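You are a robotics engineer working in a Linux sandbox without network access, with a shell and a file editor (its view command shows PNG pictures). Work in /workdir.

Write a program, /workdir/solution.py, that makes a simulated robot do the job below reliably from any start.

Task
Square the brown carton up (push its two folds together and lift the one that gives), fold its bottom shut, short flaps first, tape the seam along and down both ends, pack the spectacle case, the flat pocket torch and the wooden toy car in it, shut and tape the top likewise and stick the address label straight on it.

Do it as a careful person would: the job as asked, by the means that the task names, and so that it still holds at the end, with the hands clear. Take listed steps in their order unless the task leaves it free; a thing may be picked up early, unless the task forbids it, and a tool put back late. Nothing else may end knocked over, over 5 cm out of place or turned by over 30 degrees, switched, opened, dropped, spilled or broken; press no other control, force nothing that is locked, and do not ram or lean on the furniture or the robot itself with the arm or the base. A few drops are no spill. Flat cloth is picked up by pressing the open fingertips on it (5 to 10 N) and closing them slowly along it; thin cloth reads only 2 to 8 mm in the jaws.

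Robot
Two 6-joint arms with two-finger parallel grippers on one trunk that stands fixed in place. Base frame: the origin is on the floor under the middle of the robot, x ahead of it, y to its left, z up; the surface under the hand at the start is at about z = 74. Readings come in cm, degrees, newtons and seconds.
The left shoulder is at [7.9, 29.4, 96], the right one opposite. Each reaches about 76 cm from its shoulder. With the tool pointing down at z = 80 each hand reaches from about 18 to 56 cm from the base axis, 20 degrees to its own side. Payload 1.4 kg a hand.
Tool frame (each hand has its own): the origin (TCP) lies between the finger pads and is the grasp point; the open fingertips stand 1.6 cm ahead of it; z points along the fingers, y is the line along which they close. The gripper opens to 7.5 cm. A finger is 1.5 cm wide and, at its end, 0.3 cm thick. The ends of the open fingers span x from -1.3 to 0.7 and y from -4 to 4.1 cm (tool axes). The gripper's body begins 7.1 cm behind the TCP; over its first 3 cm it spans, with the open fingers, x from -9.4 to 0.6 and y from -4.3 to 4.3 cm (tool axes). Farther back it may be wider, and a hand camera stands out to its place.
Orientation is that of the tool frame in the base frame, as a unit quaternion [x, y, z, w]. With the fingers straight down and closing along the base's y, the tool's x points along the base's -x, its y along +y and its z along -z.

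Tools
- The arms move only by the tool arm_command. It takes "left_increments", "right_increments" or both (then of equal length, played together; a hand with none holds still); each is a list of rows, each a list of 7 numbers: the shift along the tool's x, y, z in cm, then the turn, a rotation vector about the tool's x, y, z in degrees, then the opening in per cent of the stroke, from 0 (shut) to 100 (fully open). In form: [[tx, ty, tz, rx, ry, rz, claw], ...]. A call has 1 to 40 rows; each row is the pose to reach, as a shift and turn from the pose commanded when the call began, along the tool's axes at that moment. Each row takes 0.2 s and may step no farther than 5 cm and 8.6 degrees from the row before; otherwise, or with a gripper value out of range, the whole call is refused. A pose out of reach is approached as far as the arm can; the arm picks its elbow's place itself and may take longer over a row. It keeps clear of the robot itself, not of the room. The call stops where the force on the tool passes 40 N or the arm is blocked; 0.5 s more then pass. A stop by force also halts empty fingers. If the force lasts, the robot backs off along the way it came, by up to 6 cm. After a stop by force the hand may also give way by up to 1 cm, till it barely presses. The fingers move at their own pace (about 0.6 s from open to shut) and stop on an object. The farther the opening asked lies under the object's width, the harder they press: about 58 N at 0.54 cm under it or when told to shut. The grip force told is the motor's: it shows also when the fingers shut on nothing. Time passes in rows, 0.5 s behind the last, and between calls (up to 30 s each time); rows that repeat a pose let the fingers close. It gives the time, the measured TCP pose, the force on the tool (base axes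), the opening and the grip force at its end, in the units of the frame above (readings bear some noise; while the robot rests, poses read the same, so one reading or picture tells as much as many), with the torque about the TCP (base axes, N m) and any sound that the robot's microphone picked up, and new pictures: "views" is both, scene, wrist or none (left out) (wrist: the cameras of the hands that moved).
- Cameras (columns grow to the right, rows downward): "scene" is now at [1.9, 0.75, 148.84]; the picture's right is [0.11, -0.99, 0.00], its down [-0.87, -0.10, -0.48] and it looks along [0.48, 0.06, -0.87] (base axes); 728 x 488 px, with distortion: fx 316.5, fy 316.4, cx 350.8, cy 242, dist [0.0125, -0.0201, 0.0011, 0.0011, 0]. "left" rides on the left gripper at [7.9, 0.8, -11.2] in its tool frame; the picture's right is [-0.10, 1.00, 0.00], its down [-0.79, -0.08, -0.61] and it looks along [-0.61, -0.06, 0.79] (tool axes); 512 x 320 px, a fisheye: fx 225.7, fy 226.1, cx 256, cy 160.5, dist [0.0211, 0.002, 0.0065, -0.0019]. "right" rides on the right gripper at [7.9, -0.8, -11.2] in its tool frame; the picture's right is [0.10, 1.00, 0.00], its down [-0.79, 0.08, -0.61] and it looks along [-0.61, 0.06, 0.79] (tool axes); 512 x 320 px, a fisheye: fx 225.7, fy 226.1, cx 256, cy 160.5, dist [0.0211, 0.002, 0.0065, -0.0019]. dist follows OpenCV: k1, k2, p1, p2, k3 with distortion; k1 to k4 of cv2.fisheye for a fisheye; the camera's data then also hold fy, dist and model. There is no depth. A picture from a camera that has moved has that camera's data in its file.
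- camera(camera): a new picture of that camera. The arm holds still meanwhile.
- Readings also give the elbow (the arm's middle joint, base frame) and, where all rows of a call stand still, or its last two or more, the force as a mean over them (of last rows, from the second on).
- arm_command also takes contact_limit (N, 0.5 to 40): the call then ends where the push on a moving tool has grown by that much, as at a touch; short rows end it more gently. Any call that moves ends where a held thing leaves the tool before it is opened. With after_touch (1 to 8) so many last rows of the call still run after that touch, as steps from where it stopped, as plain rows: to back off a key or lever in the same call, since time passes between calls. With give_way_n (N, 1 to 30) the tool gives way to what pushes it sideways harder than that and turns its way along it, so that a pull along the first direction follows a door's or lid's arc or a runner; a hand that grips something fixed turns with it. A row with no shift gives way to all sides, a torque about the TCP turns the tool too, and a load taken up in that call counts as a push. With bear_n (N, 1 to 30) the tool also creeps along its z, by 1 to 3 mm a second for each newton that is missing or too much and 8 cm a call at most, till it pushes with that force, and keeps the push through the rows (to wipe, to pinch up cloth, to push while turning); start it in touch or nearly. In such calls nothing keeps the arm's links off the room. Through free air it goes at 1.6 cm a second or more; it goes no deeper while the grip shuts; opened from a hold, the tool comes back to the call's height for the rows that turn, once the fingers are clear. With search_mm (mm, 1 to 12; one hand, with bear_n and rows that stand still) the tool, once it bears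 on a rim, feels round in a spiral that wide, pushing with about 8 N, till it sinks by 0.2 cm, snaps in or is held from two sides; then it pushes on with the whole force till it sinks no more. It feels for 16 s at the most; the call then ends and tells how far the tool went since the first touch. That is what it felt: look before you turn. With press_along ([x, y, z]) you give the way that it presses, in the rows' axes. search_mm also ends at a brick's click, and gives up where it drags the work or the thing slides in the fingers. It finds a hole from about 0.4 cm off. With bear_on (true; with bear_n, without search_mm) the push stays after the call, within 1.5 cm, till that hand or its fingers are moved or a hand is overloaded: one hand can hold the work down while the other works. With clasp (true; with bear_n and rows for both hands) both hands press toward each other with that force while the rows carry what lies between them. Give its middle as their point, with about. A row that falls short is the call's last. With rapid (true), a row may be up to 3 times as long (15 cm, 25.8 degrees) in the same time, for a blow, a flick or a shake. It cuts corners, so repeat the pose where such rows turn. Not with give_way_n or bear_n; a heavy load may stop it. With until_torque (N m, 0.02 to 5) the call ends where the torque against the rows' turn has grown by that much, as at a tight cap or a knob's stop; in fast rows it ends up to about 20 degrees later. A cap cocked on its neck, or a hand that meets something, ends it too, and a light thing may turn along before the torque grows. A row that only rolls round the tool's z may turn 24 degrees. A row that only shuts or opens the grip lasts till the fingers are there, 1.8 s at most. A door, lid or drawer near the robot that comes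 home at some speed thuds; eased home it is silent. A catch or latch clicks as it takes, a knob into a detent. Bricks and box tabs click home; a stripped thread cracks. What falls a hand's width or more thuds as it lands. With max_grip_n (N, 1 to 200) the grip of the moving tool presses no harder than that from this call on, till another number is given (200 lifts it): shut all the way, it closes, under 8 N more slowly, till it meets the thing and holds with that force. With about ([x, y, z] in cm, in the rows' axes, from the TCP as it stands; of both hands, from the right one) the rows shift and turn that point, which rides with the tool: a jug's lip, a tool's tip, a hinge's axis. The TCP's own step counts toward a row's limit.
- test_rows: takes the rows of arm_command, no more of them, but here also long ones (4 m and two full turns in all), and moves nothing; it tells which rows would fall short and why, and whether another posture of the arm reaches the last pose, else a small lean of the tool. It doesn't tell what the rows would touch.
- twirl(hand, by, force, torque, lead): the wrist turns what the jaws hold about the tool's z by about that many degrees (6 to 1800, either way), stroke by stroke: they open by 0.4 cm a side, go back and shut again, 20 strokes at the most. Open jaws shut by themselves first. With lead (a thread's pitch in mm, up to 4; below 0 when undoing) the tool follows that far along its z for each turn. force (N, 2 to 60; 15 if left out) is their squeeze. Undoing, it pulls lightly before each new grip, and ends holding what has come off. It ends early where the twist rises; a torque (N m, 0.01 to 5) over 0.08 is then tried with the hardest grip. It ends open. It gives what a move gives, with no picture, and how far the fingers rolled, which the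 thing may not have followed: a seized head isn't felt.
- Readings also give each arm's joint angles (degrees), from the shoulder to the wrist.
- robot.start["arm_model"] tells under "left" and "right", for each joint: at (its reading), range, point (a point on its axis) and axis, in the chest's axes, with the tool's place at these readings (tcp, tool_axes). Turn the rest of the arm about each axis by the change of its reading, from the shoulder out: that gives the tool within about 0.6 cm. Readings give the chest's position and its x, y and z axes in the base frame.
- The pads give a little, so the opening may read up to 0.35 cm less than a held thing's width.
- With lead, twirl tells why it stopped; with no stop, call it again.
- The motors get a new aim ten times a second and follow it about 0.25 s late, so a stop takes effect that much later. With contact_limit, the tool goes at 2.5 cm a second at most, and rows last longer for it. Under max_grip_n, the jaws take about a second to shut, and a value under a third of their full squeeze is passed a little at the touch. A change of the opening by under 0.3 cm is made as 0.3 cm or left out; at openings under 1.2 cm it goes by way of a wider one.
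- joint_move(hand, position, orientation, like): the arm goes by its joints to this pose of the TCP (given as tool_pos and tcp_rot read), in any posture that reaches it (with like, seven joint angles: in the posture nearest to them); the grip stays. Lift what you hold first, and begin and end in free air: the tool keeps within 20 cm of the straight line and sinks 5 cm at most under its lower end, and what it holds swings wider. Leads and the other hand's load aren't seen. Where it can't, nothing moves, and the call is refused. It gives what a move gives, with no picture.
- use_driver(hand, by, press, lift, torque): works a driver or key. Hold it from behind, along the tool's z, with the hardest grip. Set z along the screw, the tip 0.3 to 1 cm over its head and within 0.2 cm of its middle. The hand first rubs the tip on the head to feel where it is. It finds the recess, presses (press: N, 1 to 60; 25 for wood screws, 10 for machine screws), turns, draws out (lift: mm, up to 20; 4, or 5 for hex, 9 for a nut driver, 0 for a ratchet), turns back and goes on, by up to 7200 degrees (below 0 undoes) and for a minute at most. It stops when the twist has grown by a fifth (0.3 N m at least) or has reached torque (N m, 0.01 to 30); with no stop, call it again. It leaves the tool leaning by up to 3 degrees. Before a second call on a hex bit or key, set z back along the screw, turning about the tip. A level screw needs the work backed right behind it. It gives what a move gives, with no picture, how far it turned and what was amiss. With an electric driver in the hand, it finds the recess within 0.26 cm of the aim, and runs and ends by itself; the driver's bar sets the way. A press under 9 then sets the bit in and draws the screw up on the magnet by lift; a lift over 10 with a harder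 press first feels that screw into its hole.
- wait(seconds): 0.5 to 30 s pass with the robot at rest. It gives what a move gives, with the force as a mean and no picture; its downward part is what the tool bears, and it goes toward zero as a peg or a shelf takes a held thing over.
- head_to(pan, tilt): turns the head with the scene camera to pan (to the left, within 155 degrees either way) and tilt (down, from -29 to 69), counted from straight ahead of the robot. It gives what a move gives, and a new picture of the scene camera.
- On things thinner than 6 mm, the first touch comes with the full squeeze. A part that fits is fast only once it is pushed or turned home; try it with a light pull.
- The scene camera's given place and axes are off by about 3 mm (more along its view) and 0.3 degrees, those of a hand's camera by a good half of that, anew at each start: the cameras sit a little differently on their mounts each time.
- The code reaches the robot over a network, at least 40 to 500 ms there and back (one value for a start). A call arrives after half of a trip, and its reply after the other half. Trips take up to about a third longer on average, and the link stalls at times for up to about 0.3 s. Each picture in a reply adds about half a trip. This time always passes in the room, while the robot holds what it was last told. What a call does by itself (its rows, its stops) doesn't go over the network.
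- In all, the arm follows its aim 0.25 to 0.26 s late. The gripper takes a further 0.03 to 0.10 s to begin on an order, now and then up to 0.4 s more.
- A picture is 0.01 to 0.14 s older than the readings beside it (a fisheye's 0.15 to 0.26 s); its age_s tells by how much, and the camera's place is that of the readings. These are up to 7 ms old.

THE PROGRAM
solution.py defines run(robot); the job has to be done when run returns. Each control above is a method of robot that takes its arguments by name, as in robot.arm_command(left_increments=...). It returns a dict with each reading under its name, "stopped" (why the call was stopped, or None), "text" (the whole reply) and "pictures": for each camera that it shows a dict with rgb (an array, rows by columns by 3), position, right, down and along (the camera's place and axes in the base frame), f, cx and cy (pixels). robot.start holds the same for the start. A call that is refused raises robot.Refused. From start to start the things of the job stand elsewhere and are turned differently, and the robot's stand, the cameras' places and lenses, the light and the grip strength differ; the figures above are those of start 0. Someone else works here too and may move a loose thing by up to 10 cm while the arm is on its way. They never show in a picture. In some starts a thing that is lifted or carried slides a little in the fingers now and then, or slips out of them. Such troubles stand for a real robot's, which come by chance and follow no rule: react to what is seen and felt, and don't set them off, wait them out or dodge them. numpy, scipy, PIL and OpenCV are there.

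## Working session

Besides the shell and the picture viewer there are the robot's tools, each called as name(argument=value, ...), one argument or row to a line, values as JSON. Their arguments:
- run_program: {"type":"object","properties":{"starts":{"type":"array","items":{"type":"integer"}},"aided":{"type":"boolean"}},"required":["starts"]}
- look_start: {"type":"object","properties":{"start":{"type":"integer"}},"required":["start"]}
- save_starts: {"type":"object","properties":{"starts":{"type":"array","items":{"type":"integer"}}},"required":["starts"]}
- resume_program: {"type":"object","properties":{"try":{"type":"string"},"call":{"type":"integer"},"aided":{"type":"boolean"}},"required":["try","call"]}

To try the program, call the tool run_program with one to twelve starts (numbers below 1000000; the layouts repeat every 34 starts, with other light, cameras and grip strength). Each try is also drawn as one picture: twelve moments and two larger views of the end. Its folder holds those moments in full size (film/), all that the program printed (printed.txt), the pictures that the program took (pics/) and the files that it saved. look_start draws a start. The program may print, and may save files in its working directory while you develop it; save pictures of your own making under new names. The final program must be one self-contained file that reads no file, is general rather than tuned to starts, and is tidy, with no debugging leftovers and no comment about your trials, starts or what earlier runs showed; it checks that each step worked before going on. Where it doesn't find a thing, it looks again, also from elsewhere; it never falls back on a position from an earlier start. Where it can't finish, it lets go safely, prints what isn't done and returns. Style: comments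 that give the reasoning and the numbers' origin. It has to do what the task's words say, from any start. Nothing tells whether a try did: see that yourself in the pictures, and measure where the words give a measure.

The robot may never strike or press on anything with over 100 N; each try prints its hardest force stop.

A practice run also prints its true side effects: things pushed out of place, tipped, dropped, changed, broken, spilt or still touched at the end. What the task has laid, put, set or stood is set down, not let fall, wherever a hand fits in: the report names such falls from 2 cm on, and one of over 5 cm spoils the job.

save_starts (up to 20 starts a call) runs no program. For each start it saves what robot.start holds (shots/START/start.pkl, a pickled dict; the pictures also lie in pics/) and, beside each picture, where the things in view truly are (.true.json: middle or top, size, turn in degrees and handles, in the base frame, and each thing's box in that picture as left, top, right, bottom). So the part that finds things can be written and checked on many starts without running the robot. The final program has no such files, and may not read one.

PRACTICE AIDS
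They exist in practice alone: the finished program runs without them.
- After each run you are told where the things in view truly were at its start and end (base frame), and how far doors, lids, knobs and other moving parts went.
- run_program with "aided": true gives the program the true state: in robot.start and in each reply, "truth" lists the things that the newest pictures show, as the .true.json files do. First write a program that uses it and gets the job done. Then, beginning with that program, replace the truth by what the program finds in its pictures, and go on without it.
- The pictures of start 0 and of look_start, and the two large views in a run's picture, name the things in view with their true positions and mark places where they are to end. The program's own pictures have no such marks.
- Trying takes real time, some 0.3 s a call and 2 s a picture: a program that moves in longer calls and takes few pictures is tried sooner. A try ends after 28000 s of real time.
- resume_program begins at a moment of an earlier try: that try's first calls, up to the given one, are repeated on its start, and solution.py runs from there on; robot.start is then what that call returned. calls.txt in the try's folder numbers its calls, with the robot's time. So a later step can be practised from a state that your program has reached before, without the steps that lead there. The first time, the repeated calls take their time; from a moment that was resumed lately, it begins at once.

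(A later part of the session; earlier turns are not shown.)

```bash
cd /workdir && cat src/see.py src/steps1.py
```

```text
# ---------------------------------------------------------------- seeing
# Colours as log(red / green) and log(blue / green), less those of the table. That cancels the
# light and the camera's cast: what is left varies by about 0.03.
TINTS = {"table": (0, 0), "card": (0.4, -0.16), "tape": (0.6, -0.5), "red": (0.98, 0.28), "blue": (-0.22, 0.55),
         "lime": (-0.6, -0.5), "grey": (0.17, 0.17), "floor": (0.7, 0)}


def log_colours(rgb):
    c = np.log(cv2.GaussianBlur(rgb, (0, 0), 0.8).astype(np.float32) + 4)
    return np.dstack([c[..., 0] - c[..., 1], c[..., 2] - c[..., 1], c[..., 1]])


def table_colour(rgb):
    """The colour of the dull green table, or None if hardly any of it shows."""
    c = log_colours(rgb)
    green = (np.abs(c[..., 0] + 0.18) < 0.15) & (np.abs(c[..., 1] + 0.3) < 0.2)
    return np.median(c[green], 0) if green.mean() > 0.03 else None


def corners(block):
    return apply(block.T, np.array(list(itertools.product((-1, 1), repeat=3))) * block.half)


def prism(T, outline, low, high):
    """The points of an outline in the xy plane of T, at two heights."""
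    return apply(T, [[x, y, z] for x, y in outline for z in (low, high)])


def oblong(length, width, round_by=0.0):
    return [(i * (length / 2 - a), j * (width / 2 - b)) for i in (-1, 1) for j in (-1, 1)
            for a, b in ((round_by, 0), (0, round_by))]


def circle(x, y, radius):
    return [(x + radius * cos(a), y + radius * sin(a)) for a in range(0, 360, 20)]


def lying(x, y, yaw):
    return pose([x, y, TABLE], rot(Z, yaw))


def grown(mask, by):
    return cv2.dilate(mask.astype(np.uint8), cv2.getStructuringElement(cv2.MORPH_ELLIPSE, (2 * by + 1,) * 2)) > 0


class Sight(View):
    """A view whose pixels are sorted by colour. Things are found by fitting their outlines to these."""

    def __init__(self, pic, table):
        super().__init__(pic)
        c = log_colours(self.rgb) - table
        self.light = c[..., 2]
        self.kinds = np.argmin([np.hypot(c[..., 0] - a, c[..., 1] - b) for a, b in TINTS.values()], 0)
        # The fingers are so dark that their tint means nothing.
        self.kinds[self.light < -2.0] = list(TINTS).index("grey")

    def mask(self, *names):
        return np.isin(self.kinds, [list(TINTS).index(name) for name in names])

    def draw(self, solids, window=None, zoom=1):
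        """The silhouette of convex solids, each given by its points, within a window (x, y, width, height)."""
        x, y, w, h = window or (0, 0, *self.kinds.shape[::-1])
        canvas = np.zeros((h * zoom, w * zoom), np.uint8)
        px = ((self.project(np.vstack(solids)) - (x, y) + 0.5) * zoom - 0.5) * 16
        for part in np.split(px.round().astype(np.int32), np.cumsum([len(s) for s in solids])[:-1]):
            cv2.fillConvexPoly(canvas, cv2.convexHull(part), 1, shift=4)
        return canvas

    def behind(self, spheres, margin=1.5):
        """The pixels that these balls may cover."""
        cube = np.array([unit(d) for d in itertools.product((-1, 0, 1), repeat=3) if any(d)])
        ahead = [b for b in spheres if (b[:3] - self.T[:3, 3]) @ self.T[:3, 2] > b[3] + margin]
        return self.draw([b[:3] + (b[3] + margin) * cube for b in ahead]) > 0 if ahead else self.kinds < 0

    def blobs(self, mask, z, least):
        """The middles, on the level z, of the three largest patches that cover at least so many square cm."""
        _, _, stats, middles = cv2.connectedComponentsWithStats(mask.astype(np.uint8))
        found = []
        for i in 1 + np.argsort(-stats[1:, 4])[:3]:
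            p = self.on_plane(middles[i], z * Z)[0]
            if stats[i, 4] * (np.linalg.norm(p - self.T[:3, 3]) / self.K[0, 0]) ** 2 > least:
                found.append(p)
        return found

    def fit(self, score, solids, starts, spread):
        """The parameters whose silhouette gathers the most score (1 for the thing, -1 against it, 0 unknown).

        The search begins at the best of the starts; what the picture leaves open stays there. Also gives
        the shares of the silhouette that speak for it and against it.
        """
        score, spread = score.astype(np.float32), np.asarray(spread, float)
        start = np.asarray(max(starts, key=lambda p: score[self.draw(solids(*p)) > 0].sum()), float)
        window = cv2.boundingRect(grown(self.draw(solids(*start)), 25).astype(np.uint8))
        x, y, w, h = window
        if not w:
            return start, 0.0, 1.0
        zoom = 3 if w * h < 12000 else 2
        fine = cv2.resize(score[y:y + h, x:x + w], None, fx=zoom, fy=zoom)

        def loss(p):
            inside = self.draw(solids(*p), window, zoom)
            return 5 * np.sum(((p - start) / spread) ** 2) - cv2.mean(fine, inside)[0] * cv2.countNonZero(inside) / zoom**2

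        best = start
        for size in (1, -0.5, 0.25):
            simplex = np.vstack([best, best + np.diag(spread * size)])
            options = dict(initial_simplex=simplex, xatol=0.05, fatol=0.5, maxfev=70 * len(start))
            best = minimize(loss, best, method="Nelder-Mead", options=options).x
        inside = fine[self.draw(solids(*best), window, zoom) > 0]
        return (best, np.mean(inside > 0.5), np.mean(inside < -0.5)) if len(inside) else (start, 0.0, 1.0)

    def search(self, score, solids, seeds, yaws, least):
        """The pose on the table of a thing whose solids(pose) lie round one of the seeds, or None."""
        for p in seeds:
            found, share, against = self.fit(score, lambda *place: solids(lying(*place)),
                                             [(p[0], p[1], yaw) for yaw in yaws], (2, 2, 12))
            if share > least and against < 0.12:
                return lying(*found)
        return None

    def table(self):
        """The outline of the table top in the base frame."""
        solid = cv2.morphologyEx(self.mask("table").astype(np.uint8), cv2.MORPH_OPEN, np.ones((7, 7)))
        hull = cv2.convexHull(cv2.findNonZero(solid))
        return cv2.convexHull(self.on_plane(hull[:, 0], TABLE * Z)[:, :2].astype(np.float32))


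# The things to pack: colour and size.
GOODS = {"spectacle case": ("red", (14.8, 5.2, 3.4)), "wooden toy car": ("lime", (9.6, 4.9, 3.8)),
         "flat pocket torch": ("blue", (10.0, 5.0, 3.0))}


def good_solids(name, T):
    length, width, height = GOODS[name][1]
    if name == "wooden toy car":  # a low body between the wheels, with a cabin on it
        return [prism(T, oblong(9.2, 3.2), 1.0, 2.3), prism(T, oblong(3.4, 2.8), 2.3, height - 0.2)]
    return [prism(T, oblong(length, width, 0.7), 0.4, height - 0.4)]


def find_good(name, sight, allowed):
    own = sight.mask(GOODS[name][0]) & allowed
    seeds = sight.blobs(own, TABLE + 2, 12)
    return sight.search(own * 1.0 - sight.mask("table"), partial(good_solids, name), seeds, range(0, 180, 15), 0.45)


# The tape gun's frame has its origin in the roller, x from the handle toward the roller, y to the side
# of the roll, and z along the roller. Sizes from the pictures.
ROLLER, ROLL, ROLL_RADIUS, HANDLE_Y, GUN_HALF = 1.2, vec(-10.45, 5.75, 0), 5.3, 3.2, 2.9


def gun_solids(G):
    handle = [(x - 23.05, y + HANDLE_Y) for x, y in oblong(13.1, 2.2)]
    return [prism(G, circle(*ROLL[:2], ROLL_RADIUS), -2.45, 2.45), prism(G, handle, -1.6, 1.6)]


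def gun_blocks(G):
    return [Block(G @ pose([-8, 5, 0]), (18, 12.5, 5.8)), Block(G @ pose([-23, HANDLE_Y, 0]), (13, 2.4, 3.4))]


def find_gun(sight, allowed):
    own = sight.mask("tape", "blue") & allowed
    from_roll = pose(GUN_HALF * Z - ROLL)
    seeds = sight.blobs(sight.mask("tape") & allowed, TABLE + 4, 25)
    T = sight.search(own * 1.0 - sight.mask("table"), lambda T: gun_solids(T @ from_roll), seeds, range(0, 360, 10), 0.6)
    return None if T is None else T @ from_roll


def flat_solids(T):
    return [prism(T, oblong(LENGTH + WIDTH, HEIGHT + 2 * FLAP - 0.3), 0.1, 1.1)]


def find_flat_carton(sight, allowed):
    """The middle of the flat carton, with x along its walls toward the robot's right."""
    own = sight.mask("card") & allowed
    seeds = sight.blobs(own, TABLE + 1, 300)
    return sight.search(own * 1.0 - sight.mask("table"), flat_solids, seeds, range(-170, -9, 10), 0.5)


# The label, with x toward its yellow head, lies on top of its feeder and juts out at the other end.
LABEL, FEEDER = (11.4, 7.6), (11.8, 12.0, 7.5)


def label_solids(T):
    return [prism(T, oblong(*LABEL), 0, 0)]


def feeder_blocks(label):
    return [Block(label @ pose([2.6, 0, -FEEDER[2] / 2]), FEEDER), Block(label, (*LABEL, 0.2))]


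def find_label(sight, allowed):
    z = TABLE + FEEDER[2]
    white = sight.mask("grey") & (sight.light > 0.15) & allowed
    head = sight.mask("tape") & grown(white, 6)
    # Closing the mask fills the print in.
    own = ~grown(~grown(white | head, 3), 3)
    for p in sight.blobs(head, z, 2):
        def solids(T):
            return [prism(T @ pose([-4.7, 0, 0]), oblong(*LABEL), FEEDER[2], FEEDER[2])]
        T = sight.search(own * 2.0 - 1, solids, [p], range(0, 360, 10), 0.85)
        if T is not None:
            return T @ pose([-4.7, 0, FEEDER[2]])
    return None


# The leaflet stands like a roof, with x pointing away from the robot: its width, front foot, ridge and back foot.
LEAFLET, FOOT, RIDGE, BACK = 42.0, vec(-10.4, 0, 0), vec(5.3, 0, 26.5), vec(8.9, 0, 0)


def leaflet_solids(T):
    return [apply(T, [p + side * LEAFLET / 2 * Y for side in (-1, 1) for p in (FOOT, RIDGE, BACK)])]


def leaflet_blocks(T):
    return [Block(T @ pose((p + RIDGE) / 2, frame(RIDGE - p, y=Y)), (0.6, LEAFLET, np.linalg.norm(RIDGE - p)))
            for p in (FOOT, BACK)]


def find_leaflet(sight, allowed):
    own = (sight.mask("grey") & (sight.light > 0.1) | sight.mask("card", "tape")) & allowed
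    seeds = sight.blobs(own, TABLE + 3, 150)
    return sight.search(own * 1.0 - sight.mask("table"), leaflet_solids, seeds, range(-40, 41, 10), 0.1)


def upright_blocks(size, T):
    return [Block(T @ pose(size[2] / 2 * Z), size)]


# For each thing: how it is found, its outline for the cameras and its room for the arms. They are looked
# for in this order, since the later ones share colours with the earlier ones.
Kind = namedtuple("Kind", "find solids blocks")
KINDS = {"carton": Kind(find_flat_carton, flat_solids, partial(upright_blocks, (LENGTH + WIDTH, HEIGHT + 2 * FLAP, 1.2))),
         "tape gun": Kind(find_gun, gun_solids, gun_blocks),
         **{name: Kind(partial(find_good, name), partial(good_solids, name), partial(upright_blocks, size))
            for name, (_, size) in GOODS.items()},
         "leaflet": Kind(find_leaflet, leaflet_solids, leaflet_blocks),
         "label": Kind(find_label, label_solids, feeder_blocks)}


# ---------------------------------------------------------------- keeping track
# Both arms turned out to the sides, and head poses (pan, tilt). From the first, the whole table shows.
PARKED = {hand: chain(hand, vec(yaw, -5, 5, 80, 0, 0))[0] for hand, yaw in zip(HANDS, (82, -82))}
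HEAD_POSES = [(-12, 58), (20, 55), (-40, 55), (-12, 40)]
OPEN = 7.5


class Job(Arms):
    """The arms, and what is known about the things on the table."""

    def __init__(self, robot):
        super().__init__(robot)
        self.places, self.colours, self.head = {}, {}, None
        self.outline = self.carton = self.bench = self.gun_home = self.gun_spot = None
        self.reserved = np.zeros((0, 4))  # balls round what the coming moves will sweep over

    def put(self, name, T):
        self.places[name], self.blocks[name] = T, KINDS[name].blocks(T)

    def remove(self, name):
        self.places.pop(name, None)
        self.blocks.pop(name, None)

    def put_carton(self, carton):
        self.remove("carton")
        self.carton, self.blocks["carton"] = carton, carton.hull()

    def others(self, *names):
        return [block for name, blocks in self.blocks.items() if name not in names for block in blocks]

    def inside_edge(self, points):
        """How far the points all are within the table's edge."""
        return min(cv2.pointPolygonTest(self.outline, (float(p[0]), float(p[1])), True) for p in points)

    def park(self, *hands):
        for hand in hands:
            if gap(self.aim[hand], PARKED[hand])[0] > 1:
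                self.travel(hand, PARKED[hand])

    def look(self, camera="scene", head=HEAD_POSES[0]):
        if camera == "scene" and head != self.head:
            reply, self.head = self.call("head_to", pan=head[0], tilt=head[1]), head
        else:
            reply = self.call("camera", camera=camera)
        pic = reply["pictures"][camera]
        colour = table_colour(pic["rgb"])
        if colour is not None:
            self.colours[camera] = colour
        if not self.colours:
            raise Failed("cannot see the table")
        return Sight(pic, self.colours.get(camera, next(iter(self.colours.values()))))

    def find(self, name, sight):
        """Looks for a thing where no other one is known to be. Tells whether it showed."""
        known = self.places.get(name)
        if sight.fisheye:
            allowed = sight.draw([prism(known, circle(0, 0, 32), 0, 0)]) > 0
        else:
            allowed = grown(sight.draw([prism(pose(TABLE * Z), self.outline[:, 0], 0, 0)]), 3)
        solids = [solid for n, T in self.places.items() if n != name for solid in KINDS[n].solids(T)]
        if solids:
            allowed &= ~grown(sight.draw(solids), 3)
        T = KINDS[name].find(sight, allowed)
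        if T is not None:
            # The goods are the same from either end: keep the end that was meant.
            turn = 180 if name in GOODS and known is not None and T[:3, 0] @ known[:3, 0] < 0 else 0
            self.put(name, T @ pose(0 * Z, rot(Z, turn)))
        return T is not None

    def search(self, *names):
        """Looks for things with the head, from pose to pose and with the free arms out of the way."""
        self.park(*[hand for hand in HANDS if not len(self.load[hand])])
        for head in HEAD_POSES:
            sight = self.look(head=head)
            if self.outline is None:
                self.outline = sight.table()
            names = [name for name in names if not self.find(name, sight)]
            if not names:
                return
        raise Failed("cannot find the " + ", ".join(names))

    def see_carton(self, guess, shear=0, around=1.5):
        """Fits the carton's place on the table, and its shear within so many degrees. None if it doesn't fit."""
        def model(x, y, yaw, more=0):
            return guess.but(shear=guess.shear + more).moved(vec(x, y, 0), yaw).resting()

        for head in HEAD_POSES[:3]:
            sight = self.look(head=head)
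            hidden = sight.behind(np.vstack([self.body(hand) for hand in HANDS]), 0.7) & ~sight.mask("table")
            score = np.where(sight.mask("card", "tape"), 1.0, np.where(hidden, 0.0, -1.0))
            shifts = np.linspace(-around, around, 2 * int(around / 2.5) + 1)
            shears = [(more,) for more in np.linspace(-shear, shear, 5)] if shear else [()]
            starts = [(x, y, 0, *more) for x in shifts for y in shifts for more in shears]
            found, share, against = sight.fit(score, lambda *p: model(*p).panels(), starts, (2, 2, 8, 10)[:len(starts[0])])
            if share > 0.4 and against < 0.08:
                self.put_carton(model(*found))
                return self.carton
        return self.see_carton(guess, shear, 10) if around < 10 else None


def choose_bench(job):
    """Where the carton is to stand for folding and taping.

    By the arms' reach, the right hand can draw the tape gun along a seam that heads about -55 degrees
    through (46, -20) while the left one holds the flaps. It gives way to the table's edge, the feeder and the leaflet.
    """
    def worth(x, y, yaw):
        body = Block(lying(x, y, yaw) @ pose(10 * Z), (LENGTH + 0.7, WIDTH + 0.7, 20))
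        free = room(body.balls(), job.blocks["label"] + job.blocks["leaflet"])
        edge = job.inside_edge(corners(body))
        return min(free, 6) + 2 * min(edge, 1) - 0.25 * abs(x - 46) - 0.15 * abs(y + 20) - 0.2 * abs(yaw + 55)

    return lying(*max(itertools.product(range(38, 51), range(-28, -11, 2), (-50, -55, -60, -65)), key=lambda p: worth(*p)))


def bench_room(job):
    """The part of the table that the carton takes up at the bench, with room for shearing it and for the tape gun."""
    return Block(job.bench @ pose(-1.5 * X), (41, 23, 40))
```

```bash
cd /workdir && cat src/steps2.py src/dbg.py src/e30.py src/e31.py
```

```text
# ---------------------------------------------------------------- loose things
HOVER = 4.5  # the finger ends then pass 2 cm over the tallest of the goods


def good_grip(end, lean, along=0.0, side=0.0):
    """The hand across a thing's width, leaning toward one end, with the finger ends 1.1 cm over the table."""
    R = rot(X, side) @ frame(vec(end * sin(lean), 0, -cos(lean)), x=-end * X)
    return pose([-end * along, 0, 1.1 + 1.6 * cos(lean) + 0.6 * sin(abs(lean)) + 3.5 * sin(abs(side))], R)


def gun_grip(lean, along, flip):
    """The hand on the gun's handle, leaning toward the roller. With flip -1 the camera is on the roller's side."""
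    return pose([along, HANDLE_Y, -0.3], frame(vec(sin(lean), 0, -cos(lean)), y=flip * Y))


# Only with this grip, near the roll and with the camera forward, does the wrist reach all along the seam.
TAPING_GRIP = gun_grip(20, -19.5, -1)


def come_down(T):
    return [shifted(T, HOVER * Z), T]


def take(job, name, plan, widths, force):
    """Picks a thing up and gives the hand and its grip, which plan(place) chooses.

    The hand's own camera has the last word, as the thing may have been moved and the hand is not quite where it reads.
    """
    for _ in range(6):
        place = job.places[name]
        hand, grip = plan(place)
        job.opening[hand] = OPEN
        job.travel(hand, come_down(place @ grip)[0])
        if not job.find(name, job.look(hand)):
            job.search(name)
            continue
        moved, twist = gap(job.places[name] @ grip, place @ grip)
        if moved > 2.5 or twist > 15:
            continue
        over, goal = come_down(job.places[name] @ grip)
        job.settle({hand: over}, turn=True)
        job.move(hand, job.ahead(hand, goal), step=1.2)
        job.settle({hand: goal}, 0.4)
        job.jaws(hand, 0, max_grip_n=force)
        if widths[0] < job.width(hand) < widths[1]:
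            job.remove(name)
            job.load[hand] = filled(KINDS[name].blocks(inv(grip) @ pose(0 * Z)))
            return hand, grip
        let_go(job, hand)
    raise Failed("cannot get hold of the " + name)


def let_go(job, hand, opening=OPEN, rise=HOVER + 1):
    job.jaws(hand, opening, max_grip_n=200)
    job.load[hand] = job.load[hand][:0]
    job.move(hand, shifted(job.aim[hand], rise * Z))


def set_down(job, name, hand, grip, place):
    over, goal = come_down(place @ grip)
    job.travel(hand, over, step=3, turn=6)
    job.move(hand, shifted(goal, 1.2 * Z), step=1.5)
    job.move(hand, shifted(job.ahead(hand, goal), -0.1 * Z), step=0.6, hold=1)
    let_go(job, hand)
    job.put(name, place)


def again_if_lost(step):
    """Repeats a step with a loose thing if that slipped out of the fingers, once it is found again."""
    def repeated(job, name, *args):
        for left in range(3, -1, -1):
            try:
                return step(job, name, *args)
            except Stopped:
                holding = [hand for hand in HANDS if len(job.load[hand])]
                if not left or any(job.width(hand) > 1 for hand in holding):
                    raise
                for hand in holding:
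                    let_go(job, hand, rise=2)
                job.search(name)
    return repeated


def take_good(job, name, hands=HANDS, leans=(0, 15, 30, 45, 55)):
    length, width, _ = GOODS[name][1]

    def plan(place):
        plans = {hand: good_plan(job, name, place, hand, leans) for hand in hands}
        hand = max(plans, key=lambda h: plans[h].score)
        return hand, good_grip(*feasible(plans[hand], "reach the " + name, -4).choice)

    # The car's body is 1.7 cm narrower than its wheels.
    hand, grip = take(job, name, plan, (width - 2.3, width + 0.7), 35)
    job.move(hand, shifted(job.aim[hand], HOVER * Z), step=1.5)
    return hand, grip


def good_plan(job, name, place, hand, leans):
    far = len(leans) > 2
    return job.choose(hand, lambda *c: come_down(place @ good_grip(*c)),
                      [(1, -1), leans, (0, 1.5, 3) if far else (0,), (0, -12, 12) if far else (0,)],
                      cost=lambda end, lean, along, side: 0.015 * lean + 0.3 * along + 0.08 * abs(side),
                      enough=2.0, opening=OPEN, skip=[name])


def out_of_the_way(job, name, place):
    """How far a thing at this place is from the room that the work needs."""
    spheres = filled(KINDS[name].blocks(place))
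    free = room(spheres, [bench_room(job)])
    return min(free, apart(spheres, job.reserved) - 1) if len(job.reserved) and free > -9 else free


def lies_clear(job, name, place):
    spheres = filled(KINDS[name].blocks(place))
    return room(spheres, job.others(name)) > 2 and job.inside_edge(spheres) > 3 and out_of_the_way(job, name, place) > 1.5


@again_if_lost
def move_good(job, name, wanted):
    """Lays one of the goods outside the work room, on the nearest spot that is wanted(place)."""
    start = job.places[name]
    hand, grip = take_good(job, name)

    def way(x, y, yaw):
        place = lying(x, y, yaw)
        good = solve(hand, place @ grip)[1] > 3 and lies_clear(job, name, place) and wanted(place)
        return good and come_down(place @ grip)

    plan = job.choose(hand, way, [range(22, 62, 3), range(-9, 46, 3), range(0, 360, 30)], enough=2.0, opening=OPEN,
                      cost=lambda x, y, yaw: 0.02 * math.dist((x, y), start[:2, 3]))
    set_down(job, name, hand, grip, lying(*plan.choice) if plan.score > -1.5 else start)
    feasible(plan, "put the %s aside" % name, -1.5)


def gun_at(x, y, yaw):
    """The lying gun whose handle is gripped at (x, y)."""
    return lying(x, y, yaw) @ pose([19.5, -HANDLE_Y, GUN_HALF])


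def take_gun(job, plan):
    def noted(place):
        job.gun_spot = place
        return "right", plan(place)

    grip = take(job, "tape gun", noted, (1.6, 3.0), 200)[1]
    if job.gun_home is None:
        job.gun_home = job.gun_spot
    job.move("right", shifted(job.aim["right"], (HOVER + 1) * Z), step=1.5)
    return grip


@again_if_lost
def move_gun(job, name, goal):
    """Lays the gun at goal(), with a grip that the wrist can keep at both places."""
    def plan(place):
        there = goal()
        found = job.choose("right", lambda *c: come_down(place @ gun_grip(*c)) + come_down(there @ gun_grip(*c)),
                           [(20, 30, 40, 50), (-21, -24), (1, -1)], enough=2.0, opening=OPEN, skip=[name],
                           cost=lambda lean, along, flip: 0.01 * lean - 0.2 * (along + 21))
        return gun_grip(*feasible(found, "move the tape gun", -2).choice)

    grip = take_gun(job, plan)
    set_down(job, name, "right", grip, goal())


def gun_ready(job):
    """The spot nearest to the gun, out of the way, where it can be taken with the taping grip."""
    start = (job.places["tape gun"] @ TAPING_GRIP)[:2, 3]

    def way(*place):
        gun = gun_at(*place)
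        good = solve("right", gun @ TAPING_GRIP)[1] > 4 and lies_clear(job, "tape gun", gun)
        return good and come_down(gun @ TAPING_GRIP) + come_down(gun @ gun_grip(30, -21, 1))

    return job.choose("right", way, [range(24, 50, 2), range(-74, -44, 2), range(0, 91, 10)], enough=2.0, opening=OPEN,
                      cost=lambda x, y, yaw: 0.02 * math.dist((x, y), start) + 0.005 * yaw, skip=["tape gun"])


def ready_gun(job):
    """Moves the gun out of the way and within reach of the taping grip, unless it lies so."""
    gun = job.places["tape gun"]
    if out_of_the_way(job, "tape gun", gun) < 0 or job.rate("right", come_down(gun @ TAPING_GRIP), OPEN, ["tape gun"]) < 0.6:
        spot = gun_at(*feasible(gun_ready(job), "lay the tape gun ready").choice)
        move_gun(job, "tape gun", lambda: spot)


def make_room(job):
    """Moves aside the loose things that are in the way. Tells whether there were any."""
    names = [name for name in [*GOODS, "tape gun"] if name in job.places and out_of_the_way(job, name, job.places[name]) < 0]
    for name in sorted(names, key=lambda n: -job.places[n][1, 3]):
        if name in GOODS:
            move_good(job, name, lambda place: True)
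        else:
            ready_gun(job)
    return bool(names)

import pickle, json, time, os, sys, itertools, traceback
np.set_printoptions(precision=1, suppress=True, linewidth=170)
VERBOSE=False; DRY=False; TRUTH={}; LOG=[]; KEEP={}; RESUME=None; JOB=[]
def snapshot(s): return pickle.dumps(({k:v for k,v in vars(s).items() if k not in('robot','now')},KEEP)) if False else pickle.dumps((plain({k:v for k,v in vars(s).items() if k not in('robot','now','random')}),plain(KEEP)))
def plain(v):
    if isinstance(v,Block): return ('#B',v.T,v.half*2)
    if isinstance(v,Carton): return ('#C',v.T,v.shear,v.upper,v.lower)
    if isinstance(v,dict): return {k:plain(x) for k,x in v.items()}
    if isinstance(v,list): return [plain(x) for x in v]
    return v
def unplain(v):
    if isinstance(v,tuple) and v and isinstance(v[0],str) and v[0] in('#B','#C'): return (Block if v[0]=='#B' else Carton)(*v[1:])
    if isinstance(v,dict): return {k:unplain(x) for k,x in v.items()}
    if isinstance(v,list): return [unplain(x) for x in v]
    return v
_note=Arms.note
def note(s,r):
    if r.get('truth') and (r.get('pictures') or {}).get('scene') is not None:
        for k in [k for k,v in TRUTH.items() if 'now' in v]: del TRUTH[k]
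    for t in r.get('truth') or []: TRUTH[t['name'].replace('brown carton ','')]=t
    LOG.append({k:v for k,v in r.items() if k!='pictures'})
    if 'heard:' in r.get('text',''):
        heard=r['text'].split('heard:')[1].split('\n')[0].strip()
        if heard not in('rip','nothing'): print('   heard',len(LOG)-1,heard[:60])
    return _note(s,r)
Arms.note=note
def mark(tag):
    s=JOB[0]; LOG[-1]['job']=snapshot(s); LOG[-1]['known']=dict(TRUTH); LOG[-1]['tag']=tag
    print(f"== {tag} #{len(LOG)-1} t{s.now['t']:.0f} cpu{time.process_time():.0f}")
_play=Arms.play
def play(s,paths,**k):
    for h,p in paths.items():
        m=min(solve(h,T)[1] for T in p)
        if m<-1: print('  !! margin',len(LOG),h,round(m,1),solve(h,min(p,key=lambda T:solve(h,T)[1]))[0].round(),[f.name for f in traceback.extract_stack() if f.name not in('play','glide','move','jaws','follow','travel','settle')][-1])
    try: _play(s,paths,**k)
    finally:
        r=s.now; LOG[-1]['job']=snapshot(s)
        notes=[l for l in r['text'].split('\n') if l and not any(l.startswith(w) for w in('t:','left_','right_','chest','head pan','left joints allow','right joints allow','stops so far','heard'))]
        for h,p in paths.items():
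            M=s.at(h); LOG[-1][h+'_cmd']=p[-1]
            if VERBOSE or r['stopped'] or notes: print(f"#{len(LOG)-1} t{r['t']:.0f} {h[0]}",M[:3,3].round(1),'e',(M[:3,3]-p[-1][:3,3]).round(1),round(gap(M,p[-1])[1]),'F',s.force(h).round(),'w',s.width(h),(r['stopped'] or '')[:90],' | '.join(notes)[:140])
Arms.play=play
_init=Job.__init__
def init(s,robot):
    _init(s,robot); JOB[:]=[s]
    if RESUME:
        import base64,zlib
        R=pickle.loads(zlib.decompress(base64.b64decode(RESUME))); TRUTH.update(R['truth'])
        j,k=pickle.loads(R['job']); vars(s).update(unplain(j)); KEEP.update(unplain(k))
    LOG[-1].update(job=snapshot(s),known=dict(TRUTH))
Job.__init__=init
WHY={}
def why(s,hand,way,opening=None,skip=(),work=None,mates=None,**k):
    out=[]; held=len(s.load[hand])
    for i,(T,w) in enumerate(zip(way,np.broadcast_to(opening,len(way)))):
        q,m=solve(hand,T); j=np.minimum(q-Q_LO,Q_HI-q); out.append((m/5,i,'q%d=%d'%(j.argmin(),q[j.argmin()]) if j.min()<=m+1e-6 else 'reach'))
        b=s.shape(hand,q,w); rest=np.delete(b[held:],FINGER_ENDS,0); ids=np.delete(np.arange(len(b)-held),FINGER_ENDS)
        for n,ks in s.blocks.items():
            if n not in skip: out.append((room(b,ks),i,n))
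        out.append((own_room(hand,b),i,'own')); out.append((2.5*((rest[:,2]-rest[:,3]).min()-TABLE),i,'table'))
        for n,blk in enumerate(work[i] if work else()):
            d=blk.distance(rest[:,:3])-rest[:,3]; out.append((2.5*d.min(),i,'work%d/ball%d'%(n,ids[d.argmin()])))
        if mates: out.append((apart(b,mates[i]),i,'mate'))
    return '%s %s@%d=%.1f'%(hand[0],*min(out)[:0:-1],min(out)[0])
_choose=Arms.choose
def choose(s,hand,make,choices,cost=None,enough=3.0,**k):
    p=_choose(s,hand,make,choices,cost,enough,**k)
    if p.way: WHY[id(p.way)]=(p.way,why(s,hand,p.way,**k))
    return p
Arms.choose=choose
_feasible=feasible
def feasible(plan,what,least=-1.0):
    ways=plan.way.values() if isinstance(plan.way,dict) else [plan.way]
    if VERBOSE or DRY or plan.score<0: print('  plan',round(float(plan.score),1),what,tuple(plan.choice.values()) if isinstance(plan.choice,dict) else plan.choice,*[WHY.get(id(w),'--')[1] for w in ways])
    return _feasible(plan,what,least)
def state(tag=''):
    t=TRUTH; c=t.get('brown carton',{})
    g=lambda k:round(t[k]['now']) if k in t else '-'
    if c: print('   TRUTH',tag,c.get('centre'),c.get('yaw'),c.get('tilt'),'walls',*[g(k+' wall') for k in('left','back','right')],'bot',*[g(k+' bottom flap') for k in('left','right','front','back')],'top',*[g(k+' top flap') for k in('left','right','front','back')])
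def see(job,tag=''):
    if not DRY: job.look(); state(tag)
_see=Job.see_carton
def see_carton(s,guess,*a,**k):
    K=_see(s,guess,*a,**k); c=TRUTH.get('brown carton')
    if K is None: print('   carton not seen')
    elif c:
        e=min([K.side(i)[0]+.17*K.side(i)[2]-c['centre'] for i in(1,3)],key=np.linalg.norm); w=[TRUTH[n]['now'] for n in('left wall','right wall') if n in TRUTH]
        print('   seen',K.middle,round(bearing(K.seam)),round(K.shear),'moved',(K.middle-guess.middle)[:2],'err',e,round(wrap(bearing(K.seam)-c['yaw'],180)),'true shear',w[:1],'tilt',c['tilt'])
    return K
Job.see_carton=see_carton
def traced(f):
    def g(job,*a,**k):
        r=f(job,*a,**k); mark(f.__name__ if f.__name__!='repeated' else 'moved '+a[0]); return r
    return g
for _n in 'fold_short_flaps finish_long_flap lay_gun_down move_good move_gun slide_carton square_up stand_up set_square shut_end tape_seam turn_over pack_good stick_label'.split():
    if _n in globals(): globals()[_n]=traced(globals()[_n])
TRACE=False
def true_roller(job,seam):
    if DRY or TRACE<2: return ''
    job.look(); g=TRUTH.get('blue tape gun'); G=job.at('right')@inv(TAPING_GRIP); d=vec(*g['centre'])-apply(G,[-14.15,5,0]); return vec(d@seam.way,d@cross(seam.way,Z),d[2])
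def dry_patch():
    n=[0]
    def roller(s,job): n[0]+=2; return n[0],1.2
    Seam.roller=roller
def finish():
    pickle.dump(LOG,open('log.pkl','wb')); print(' '*2600)
def run(robot):
    job=Job(robot)
    try: main(job)
    except Exception as e:
        print('FAILED',repr(e),[f'{f.name}:{f.lineno}' for f in traceback.extract_tb(e.__traceback__)[2:] if f.name not in('g','repeated','feasible','play','glide','move')]); KEEP['failed']=repr(e)
    if not DRY: job.call('head_to',pan=150,tilt=-20); finish()
def main(job):
    job.search(*KINDS); job.bench=choose_bench(job); mark('survey')
    square_up(job); job.park('right'); stand_up(job); set_square(job); see(job,'end')
    job.park('left'); ready_gun(job)
def main(job):
    job.search(*KINDS); job.bench=choose_bench(job); job.put_carton(at_bench(job,Carton(job.bench),90))
    for n in GOODS:
        if out_of_the_way(job,n,job.places[n])<0: job.remove(n)
    job.put('tape gun',gun_at(*gun_ready(job).choice))
    for low in ((0,0,0,0),None):
        job.put_carton(at_bench(job,Carton(job.bench,lower=low),90))
        shut_end(job); tape_seam(job); lay_gun_down(job); job.park(*HANDS)
```

```bash
cd /workdir && cat src/steps3.py
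```

```text
# ---------------------------------------------------------------- forming the carton
# Angle of the short walls and the squeeze (N) at it. From flat, the squeeze has to be high for the finger's
# friction to lift the fold; it falls as the walls get a lever. Past 100 degrees a wall would meet the left hand.
SQUEEZE = [(2, 24), (4, 24), (7, 20), (12, 14), (20, 10), (35, 7), (50, 5), (70, 4), (90, 4), (102, 4)]
SPRUNG = 38  # about where the walls spring back to
OUTWARD = {"left": -1, "right": 1}


def on_its_side(flat, shear):
    """The flat carton with its short walls raised, on the long wall that was under."""
    right = flat[:3, 0]
    T = pose(flat[:3, 3] + (cos(shear) - 1) * WIDTH / 2 * right, frame(cross(right, Z), x=right))
    return Carton(T, shear).resting()


def at_fold(hand, flat, slope, angle=2, force=0.0, outside=0.0, height=0.7):
    """The closed finger ends against a fold, pressing toward the other one. The right fold rises with the angle.

    The hand's slope is its tilt away from the carton, its lean toward the robot and its roll.
    """
    tilt, lean, roll = slope
    out = OUTWARD[hand] * flat[:3, 0]
    p = flat[:3, 3] + ((LENGTH + WIDTH) / 2 + outside) * out + height * Z
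    push = -force * cos(angle / 2) * out
    if hand == "right":
        p = p + WIDTH * (out * (cos(angle) - cos(2)) + Z * (sin(angle) - sin(2)))
        push = force * unit(flat[:3, 3] - (LENGTH + WIDTH) / 2 * out + height * Z - p)
    else:
        tilt += 0.25 * max(0, angle - 70)
    R = rot(flat[:3, 0], lean) @ frame(-Z * cos(tilt) - out * sin(tilt), x=-flat[:3, 1]) @ rot(Z, roll)
    return loaded(hand, tip_at(p, R), (push, p))


def folds_plan(job, flats, stages, skip=()):
    """Slopes with which both hands can follow the flat carton through these places and then these stages."""
    def way(hand, *slope):
        if all(solve(hand, at_fold(hand, flat, slope, *stage))[1] > 2 for flat in flats for stage in stages):
            return (come_down(at_fold(hand, flats[0], slope, outside=2.8))
                    + [at_fold(hand, flat, slope) for flat in flats]
                    + [at_fold(hand, flats[-1], slope, angle) for angle, _ in stages])

    return job.choose_both(way, [(30, 20, 40), range(0, 51, 10), (0, -30, 30, 180, 150, -150)], opening=0, enough=2.0,
                           cost=lambda tilt, lean, roll: 0.05 * abs(tilt - 30) + 0.015 * lean + 0.02 * abs(wrap(roll, 180)),
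                           skip=["carton", *skip])


def feel_table(job, plan):
    """Brings the finger ends down beside the folds and gives the height that they read on the table.

    Gives None instead if the carton turns out to have been moved.
    """
    flat = job.places["carton"]
    for hand in HANDS:
        job.opening[hand] = 0
        job.travel(hand, shifted(plan.way[hand][0], Z))
    if not job.find("carton", job.look()) or max(np.divide(gap(job.places["carton"], flat), (1.2, 4))) > 1:
        return None
    job.glide(**{h: [job.ahead(h, shifted(plan.way[h][1], 0.9 * Z))] for h in HANDS}, step=1)
    return {h: tip[2] - TABLE for h, tip in job.feel(HANDS, -Z).items()}


def leave_folds(job, flat):
    job.glide(**{h: [shifted(job.aim[h], d * OUTWARD[h] * flat[:3, 0] + up * Z) for d, up in ((3, 1), (4, 8))] for h in HANDS})


def slide_way(flat, goal):
    return [blend(flat, goal, t) for t in np.linspace(0, 1, 5)]


def slide_carton(job, goal):
    """Slides the flat carton along the table between the finger ends."""
    flats = slide_way(job.places["carton"], goal)
    plan = feasible(folds_plan(job, flats, [(2, 6)]), "slide the carton", -2.5)
    height = feel_table(job, plan)
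    if height:
        job.glide(**{h: [at_fold(h, flat, plan.choice[h], 2, force, height=height[h] + 0.1)
                         for flat, force in zip(flats[:1] + flats + flats[-1:], [0] + [6] * len(flats) + [0])]
                     for h in HANDS}, step=1)
        leave_folds(job, goal)


def open_carton(job, more):
    """Squeezes the two folds together and lifts the right one on its arc. Gives the carton as it is then seen."""
    flat = job.places["carton"]
    plan = feasible(folds_plan(job, [flat], SQUEEZE[::3]), "reach the carton's folds", -2.5)
    height = feel_table(job, plan)
    if not height:
        return None
    # The finger ends have to meet the folds within a millimetre or two: the left one low, the right one at the
    # fold that stands a little off the table.
    height = {"left": height["left"] + 0.25, "right": height["right"] + 0.9}
    goals = {h: at_fold(h, flat, plan.choice[h], outside=1.8, height=height[h]) for h in HANDS}
    job.glide(**{h: [T] for h, T in goals.items()}, step=1)
    lag, outside = job.settle(goals, 0.06, axes=Z), dict.fromkeys(HANDS, 0)

    def follow(stages, **options):
        job.glide(**{h: [at_fold(h, flat, plan.choice[h], *stage, outside[h], height[h] + lag[h][2]) for stage in stages]
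                     for h in HANDS}, **options)

    follow([(2, 0), (2, 8)], step=0.6, hold=1)
    outside.update({h: OUTWARD[h] * apply(inv(flat), job.tip(h))[0] - (LENGTH + WIDTH) / 2 for h in HANDS})
    follow([(angle, force + more * (force > 15)) for angle, force in SQUEEZE], step=1, hold=10)
    follow([(90, 3), (70, 2), (50, 1), (SPRUNG, 0)], step=1.5)
    leave_folds(job, flat)
    return job.see_carton(on_its_side(flat @ pose((outside["right"] - outside["left"]) / 2 * X), SPRUNG), shear=36)


def choose_opening_place(job):
    """The nearest place for the flat carton from which it can be opened and stood up, were the loose things away.

    Reserves the room that all this takes.
    """
    flat, loose, best = job.places["carton"], ["tape gun", *GOODS], (-99, None, None)
    places = [lying(*p) for p in itertools.product(range(38, 53, 3), range(-30, -13, 4), (-90, -80, -70))]
    places.sort(key=lambda T: gap(T, lying(47, -20, -80)) @ vec(1, 0.2) + 0.3 * gap(T, flat)[0])
    for place in [flat] + places:
        flats = slide_way(flat, place)
        spheres = np.vstack([filled(KINDS["carton"].blocks(T)) for T in flats])
        if place is not flat and room(spheres[-len(spheres) // 5:], job.others("carton", *loose)) < 2:
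            continue
        cartons = carton_way(job, on_its_side(place, SPRUNG), loose)
        plans = [Plan(0, None, {"left": []})._replace(score=stand_plan(job, cartons, loose).score)]
        for args in [([place], SQUEEZE[::3])] + [(flats, [(2, 6)])] * (place is not flat):
            if min(plan.score for plan in plans) > best[0]:
                plans.append(folds_plan(job, *args, loose))
        score = min(plan.score for plan in plans)
        if score > best[0]:
            hands = [b for plan in plans for hand, way in plan.way.items() for b in job.shapes(hand, way, 0)]
            best = (score, place, np.vstack([spheres, *hands, *[filled(c.blocks()) for c in cartons]]))
        if score > 0.3:
            break
    if best[1] is None:
        raise Failed("found no place to open the carton")
    job.reserved = best[2][best[2][:, 2] - best[2][:, 3] < TABLE + 8]
    return best[1]


def square_up(job):
    tries = 0
    for _ in range(9):
        place = choose_opening_place(job)
        if not make_room(job):
            if gap(place, job.places["carton"])[0] > 0.01:
                slide_carton(job, place)
            else:
                carton = open_carton(job, 3 * tries)
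                if carton and carton.shear > 18:
                    job.reserved = job.reserved[:0]
                    return
                tries += 1
            job.remove("carton")
            job.search("carton")
    raise Failed("the carton did not open")


def pinch(along, slant, flip, reach=5.8):
    """The hand on a flap, in the flap's frame. With a slant of 90 it comes along the crease."""
    return pose([along, 0, reach], frame(vec(sin(slant), 0, -cos(slant)), y=flip * Y))


def at_bench(job, carton, shear):
    """The carton on the bench. However it is sheared, its far wall is in the same place."""
    carton = carton.but(T=job.bench, shear=shear)
    return carton.moved((job.bench[:3, 1] - carton.across) * WIDTH / 2).resting()


def carton_way(job, start, skip=()):
    """Poses of the carton from lying to standing on the bench, on the way that keeps farthest from other things."""
    goal = at_bench(job, start, start.shear)
    yaw = wrap(bearing(goal.seam) - bearing(start.seam))
    upright = pose(start.middle, goal.moved(yaw=-yaw).T[:3, :3])

    def way(lift, late_shift, late_turn):
        found = []
        for t in np.linspace(0, 1, 9):
            carton = start.but(T=blend(start.T, upright, min(1, 1.15 * t)))
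            carton = carton.moved((goal.middle - start.middle) * t ** late_shift, yaw * t ** late_turn)
            found.append(carton.resting(lift * min(1, 8 * t, 8 * (1 - t))))
        return found

    best = (-99, None)
    for choice in itertools.product((1.5, 5), (0.6, 1, 2), (0.6, 1, 2)):
        cartons = way(*choice)
        free = room(np.vstack([filled(c.blocks()) for c in cartons[1:-1]]), job.others("carton", *skip) + TRUNK)
        best = max(best, (free, cartons), key=lambda entry: entry[0])
        if free > 1.5:
            break
    return best[1]


def stand_plan(job, cartons, skip=()):
    """The flap bends outward as far as the hand must point down to take it, and keeps a third of that bend."""
    start = cartons[0]

    def way(bend, *choice):
        held = [c.hinge(1, -bend * max(0.35, 1 - i / 3)) @ pinch(*choice) for i, c in enumerate(cartons)]
        level = pose((start.hinge(1, 0) @ pinch(*choice))[:3, 3], held[0][:3, :3])
        return [shifted(level, 6 * start.axis), level] + held

    work = [start.blocks()] * 2 + [c.blocks()[:4] + c.blocks()[5:] for c in cartons]
    return job.choose("left", way, [range(5, 46, 10), (0, 3, 6), range(-60, 16, 15), (1, -1)], work=work,
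                      opening=[OPEN] * 2 + [2] * len(cartons), skip=["carton", *skip], enough=2.0,
                      cost=lambda bend, along, slant, flip: 0.02 * bend + 0.03 * along)


def stand_up(job):
    """Takes the lying carton by its upper long flap and stands it on the bench. The left hand keeps hold."""
    for _ in range(4):
        start = job.carton
        cartons = carton_way(job, start)
        plan = feasible(stand_plan(job, cartons), "stand the carton up", -2)
        job.opening["left"] = OPEN
        job.travel("left", plan.way[0])
        if not job.see_carton(start, shear=6):
            raise Failed("lost sight of the carton")
        if gap(job.carton.T, start.T)[0] > 1.5:
            continue
        job.move("left", *plan.way[1:3], step=1.5)
        job.jaws("left", 0)
        if job.width("left") > 0.12:
            job.move("left", *plan.way[3:], step=1.5, turn=4, hold=1)
            job.put_carton(cartons[-1].folded(1, -0.35 * plan.choice[0]))
            return
        job.jaws("left", OPEN)
        job.move("left", *plan.way[1::-1])
    raise Failed("cannot get hold of the carton's flap")


def off_flap(job, hand, k, opening=3.5):
    """The way from a pinch to just beyond the flap's edge, once the jaws are open."""
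    job.jaws(hand, opening)
    return [shifted(job.aim[hand], 6 * job.carton.hinge(k)[:3, 2])]


def set_square(job):
    """Takes the other long flap too and shears the tube to square, past it first, since the creases keep only two
    thirds of a bend."""
    carton = job.see_carton(job.carton.but(shear=job.carton.shear + 10), shear=20)
    if not carton:
        raise Failed("lost sight of the carton")
    flaps = {"left": 1, "right": 3}
    grips = {"left": inv(carton.hinge(1)) @ job.aim["left"]}

    def stages(*shears):
        return [at_bench(job, carton, shear).moved(0.6 * Z - 5 * max(0, -cos(shear)) * job.bench[:3, 0]) for shear in shears]

    cartons = [carton, carton] + stages(carton.shear, 90, 130)

    def way(*choice):
        held = [c.hinge(3) @ pinch(*choice) for c in cartons]
        return [shifted(held[0], 6 * Z)] + held[1:]

    plan = feasible(job.choose("right", way, [(0, -4, 4), range(-45, 46, 15), (1, -1)], opening=[OPEN] * 2 + [2] * 3,
                               work=[c.blocks() for c in cartons], skip=["carton"], enough=2.0,
                               mates=job.shapes("left", [c.hinge(1) @ grips["left"] for c in cartons]),
                               cost=lambda along, slant, flip: 0.05 * abs(along) + 0.005 * abs(slant)), "hold both long flaps")
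    job.opening["right"] = OPEN
    job.travel("right", plan.way[0])
    job.move("right", plan.way[1], step=1.5)
    job.jaws("right", 0)
    if job.width("right") < 0.12:
        raise Failed("missed the second long flap")
    grips["right"] = pinch(*plan.choice)

    def follow(cartons, **options):
        job.glide(**{h: [c.hinge(k) @ grips[h] for c in cartons] for h, k in flaps.items()}, step=1, **options)

    follow(stages(*np.linspace(carton.shear, 130, 9)), hold=15)
    square = at_bench(job, carton, 90)
    follow(stages(*range(120, 89, -10)) + [square], hold=2)
    job.put_carton(square)
    job.glide(**{hand: off_flap(job, hand, k) for hand, k in flaps.items()})
    job.see_carton(square, shear=10)
```

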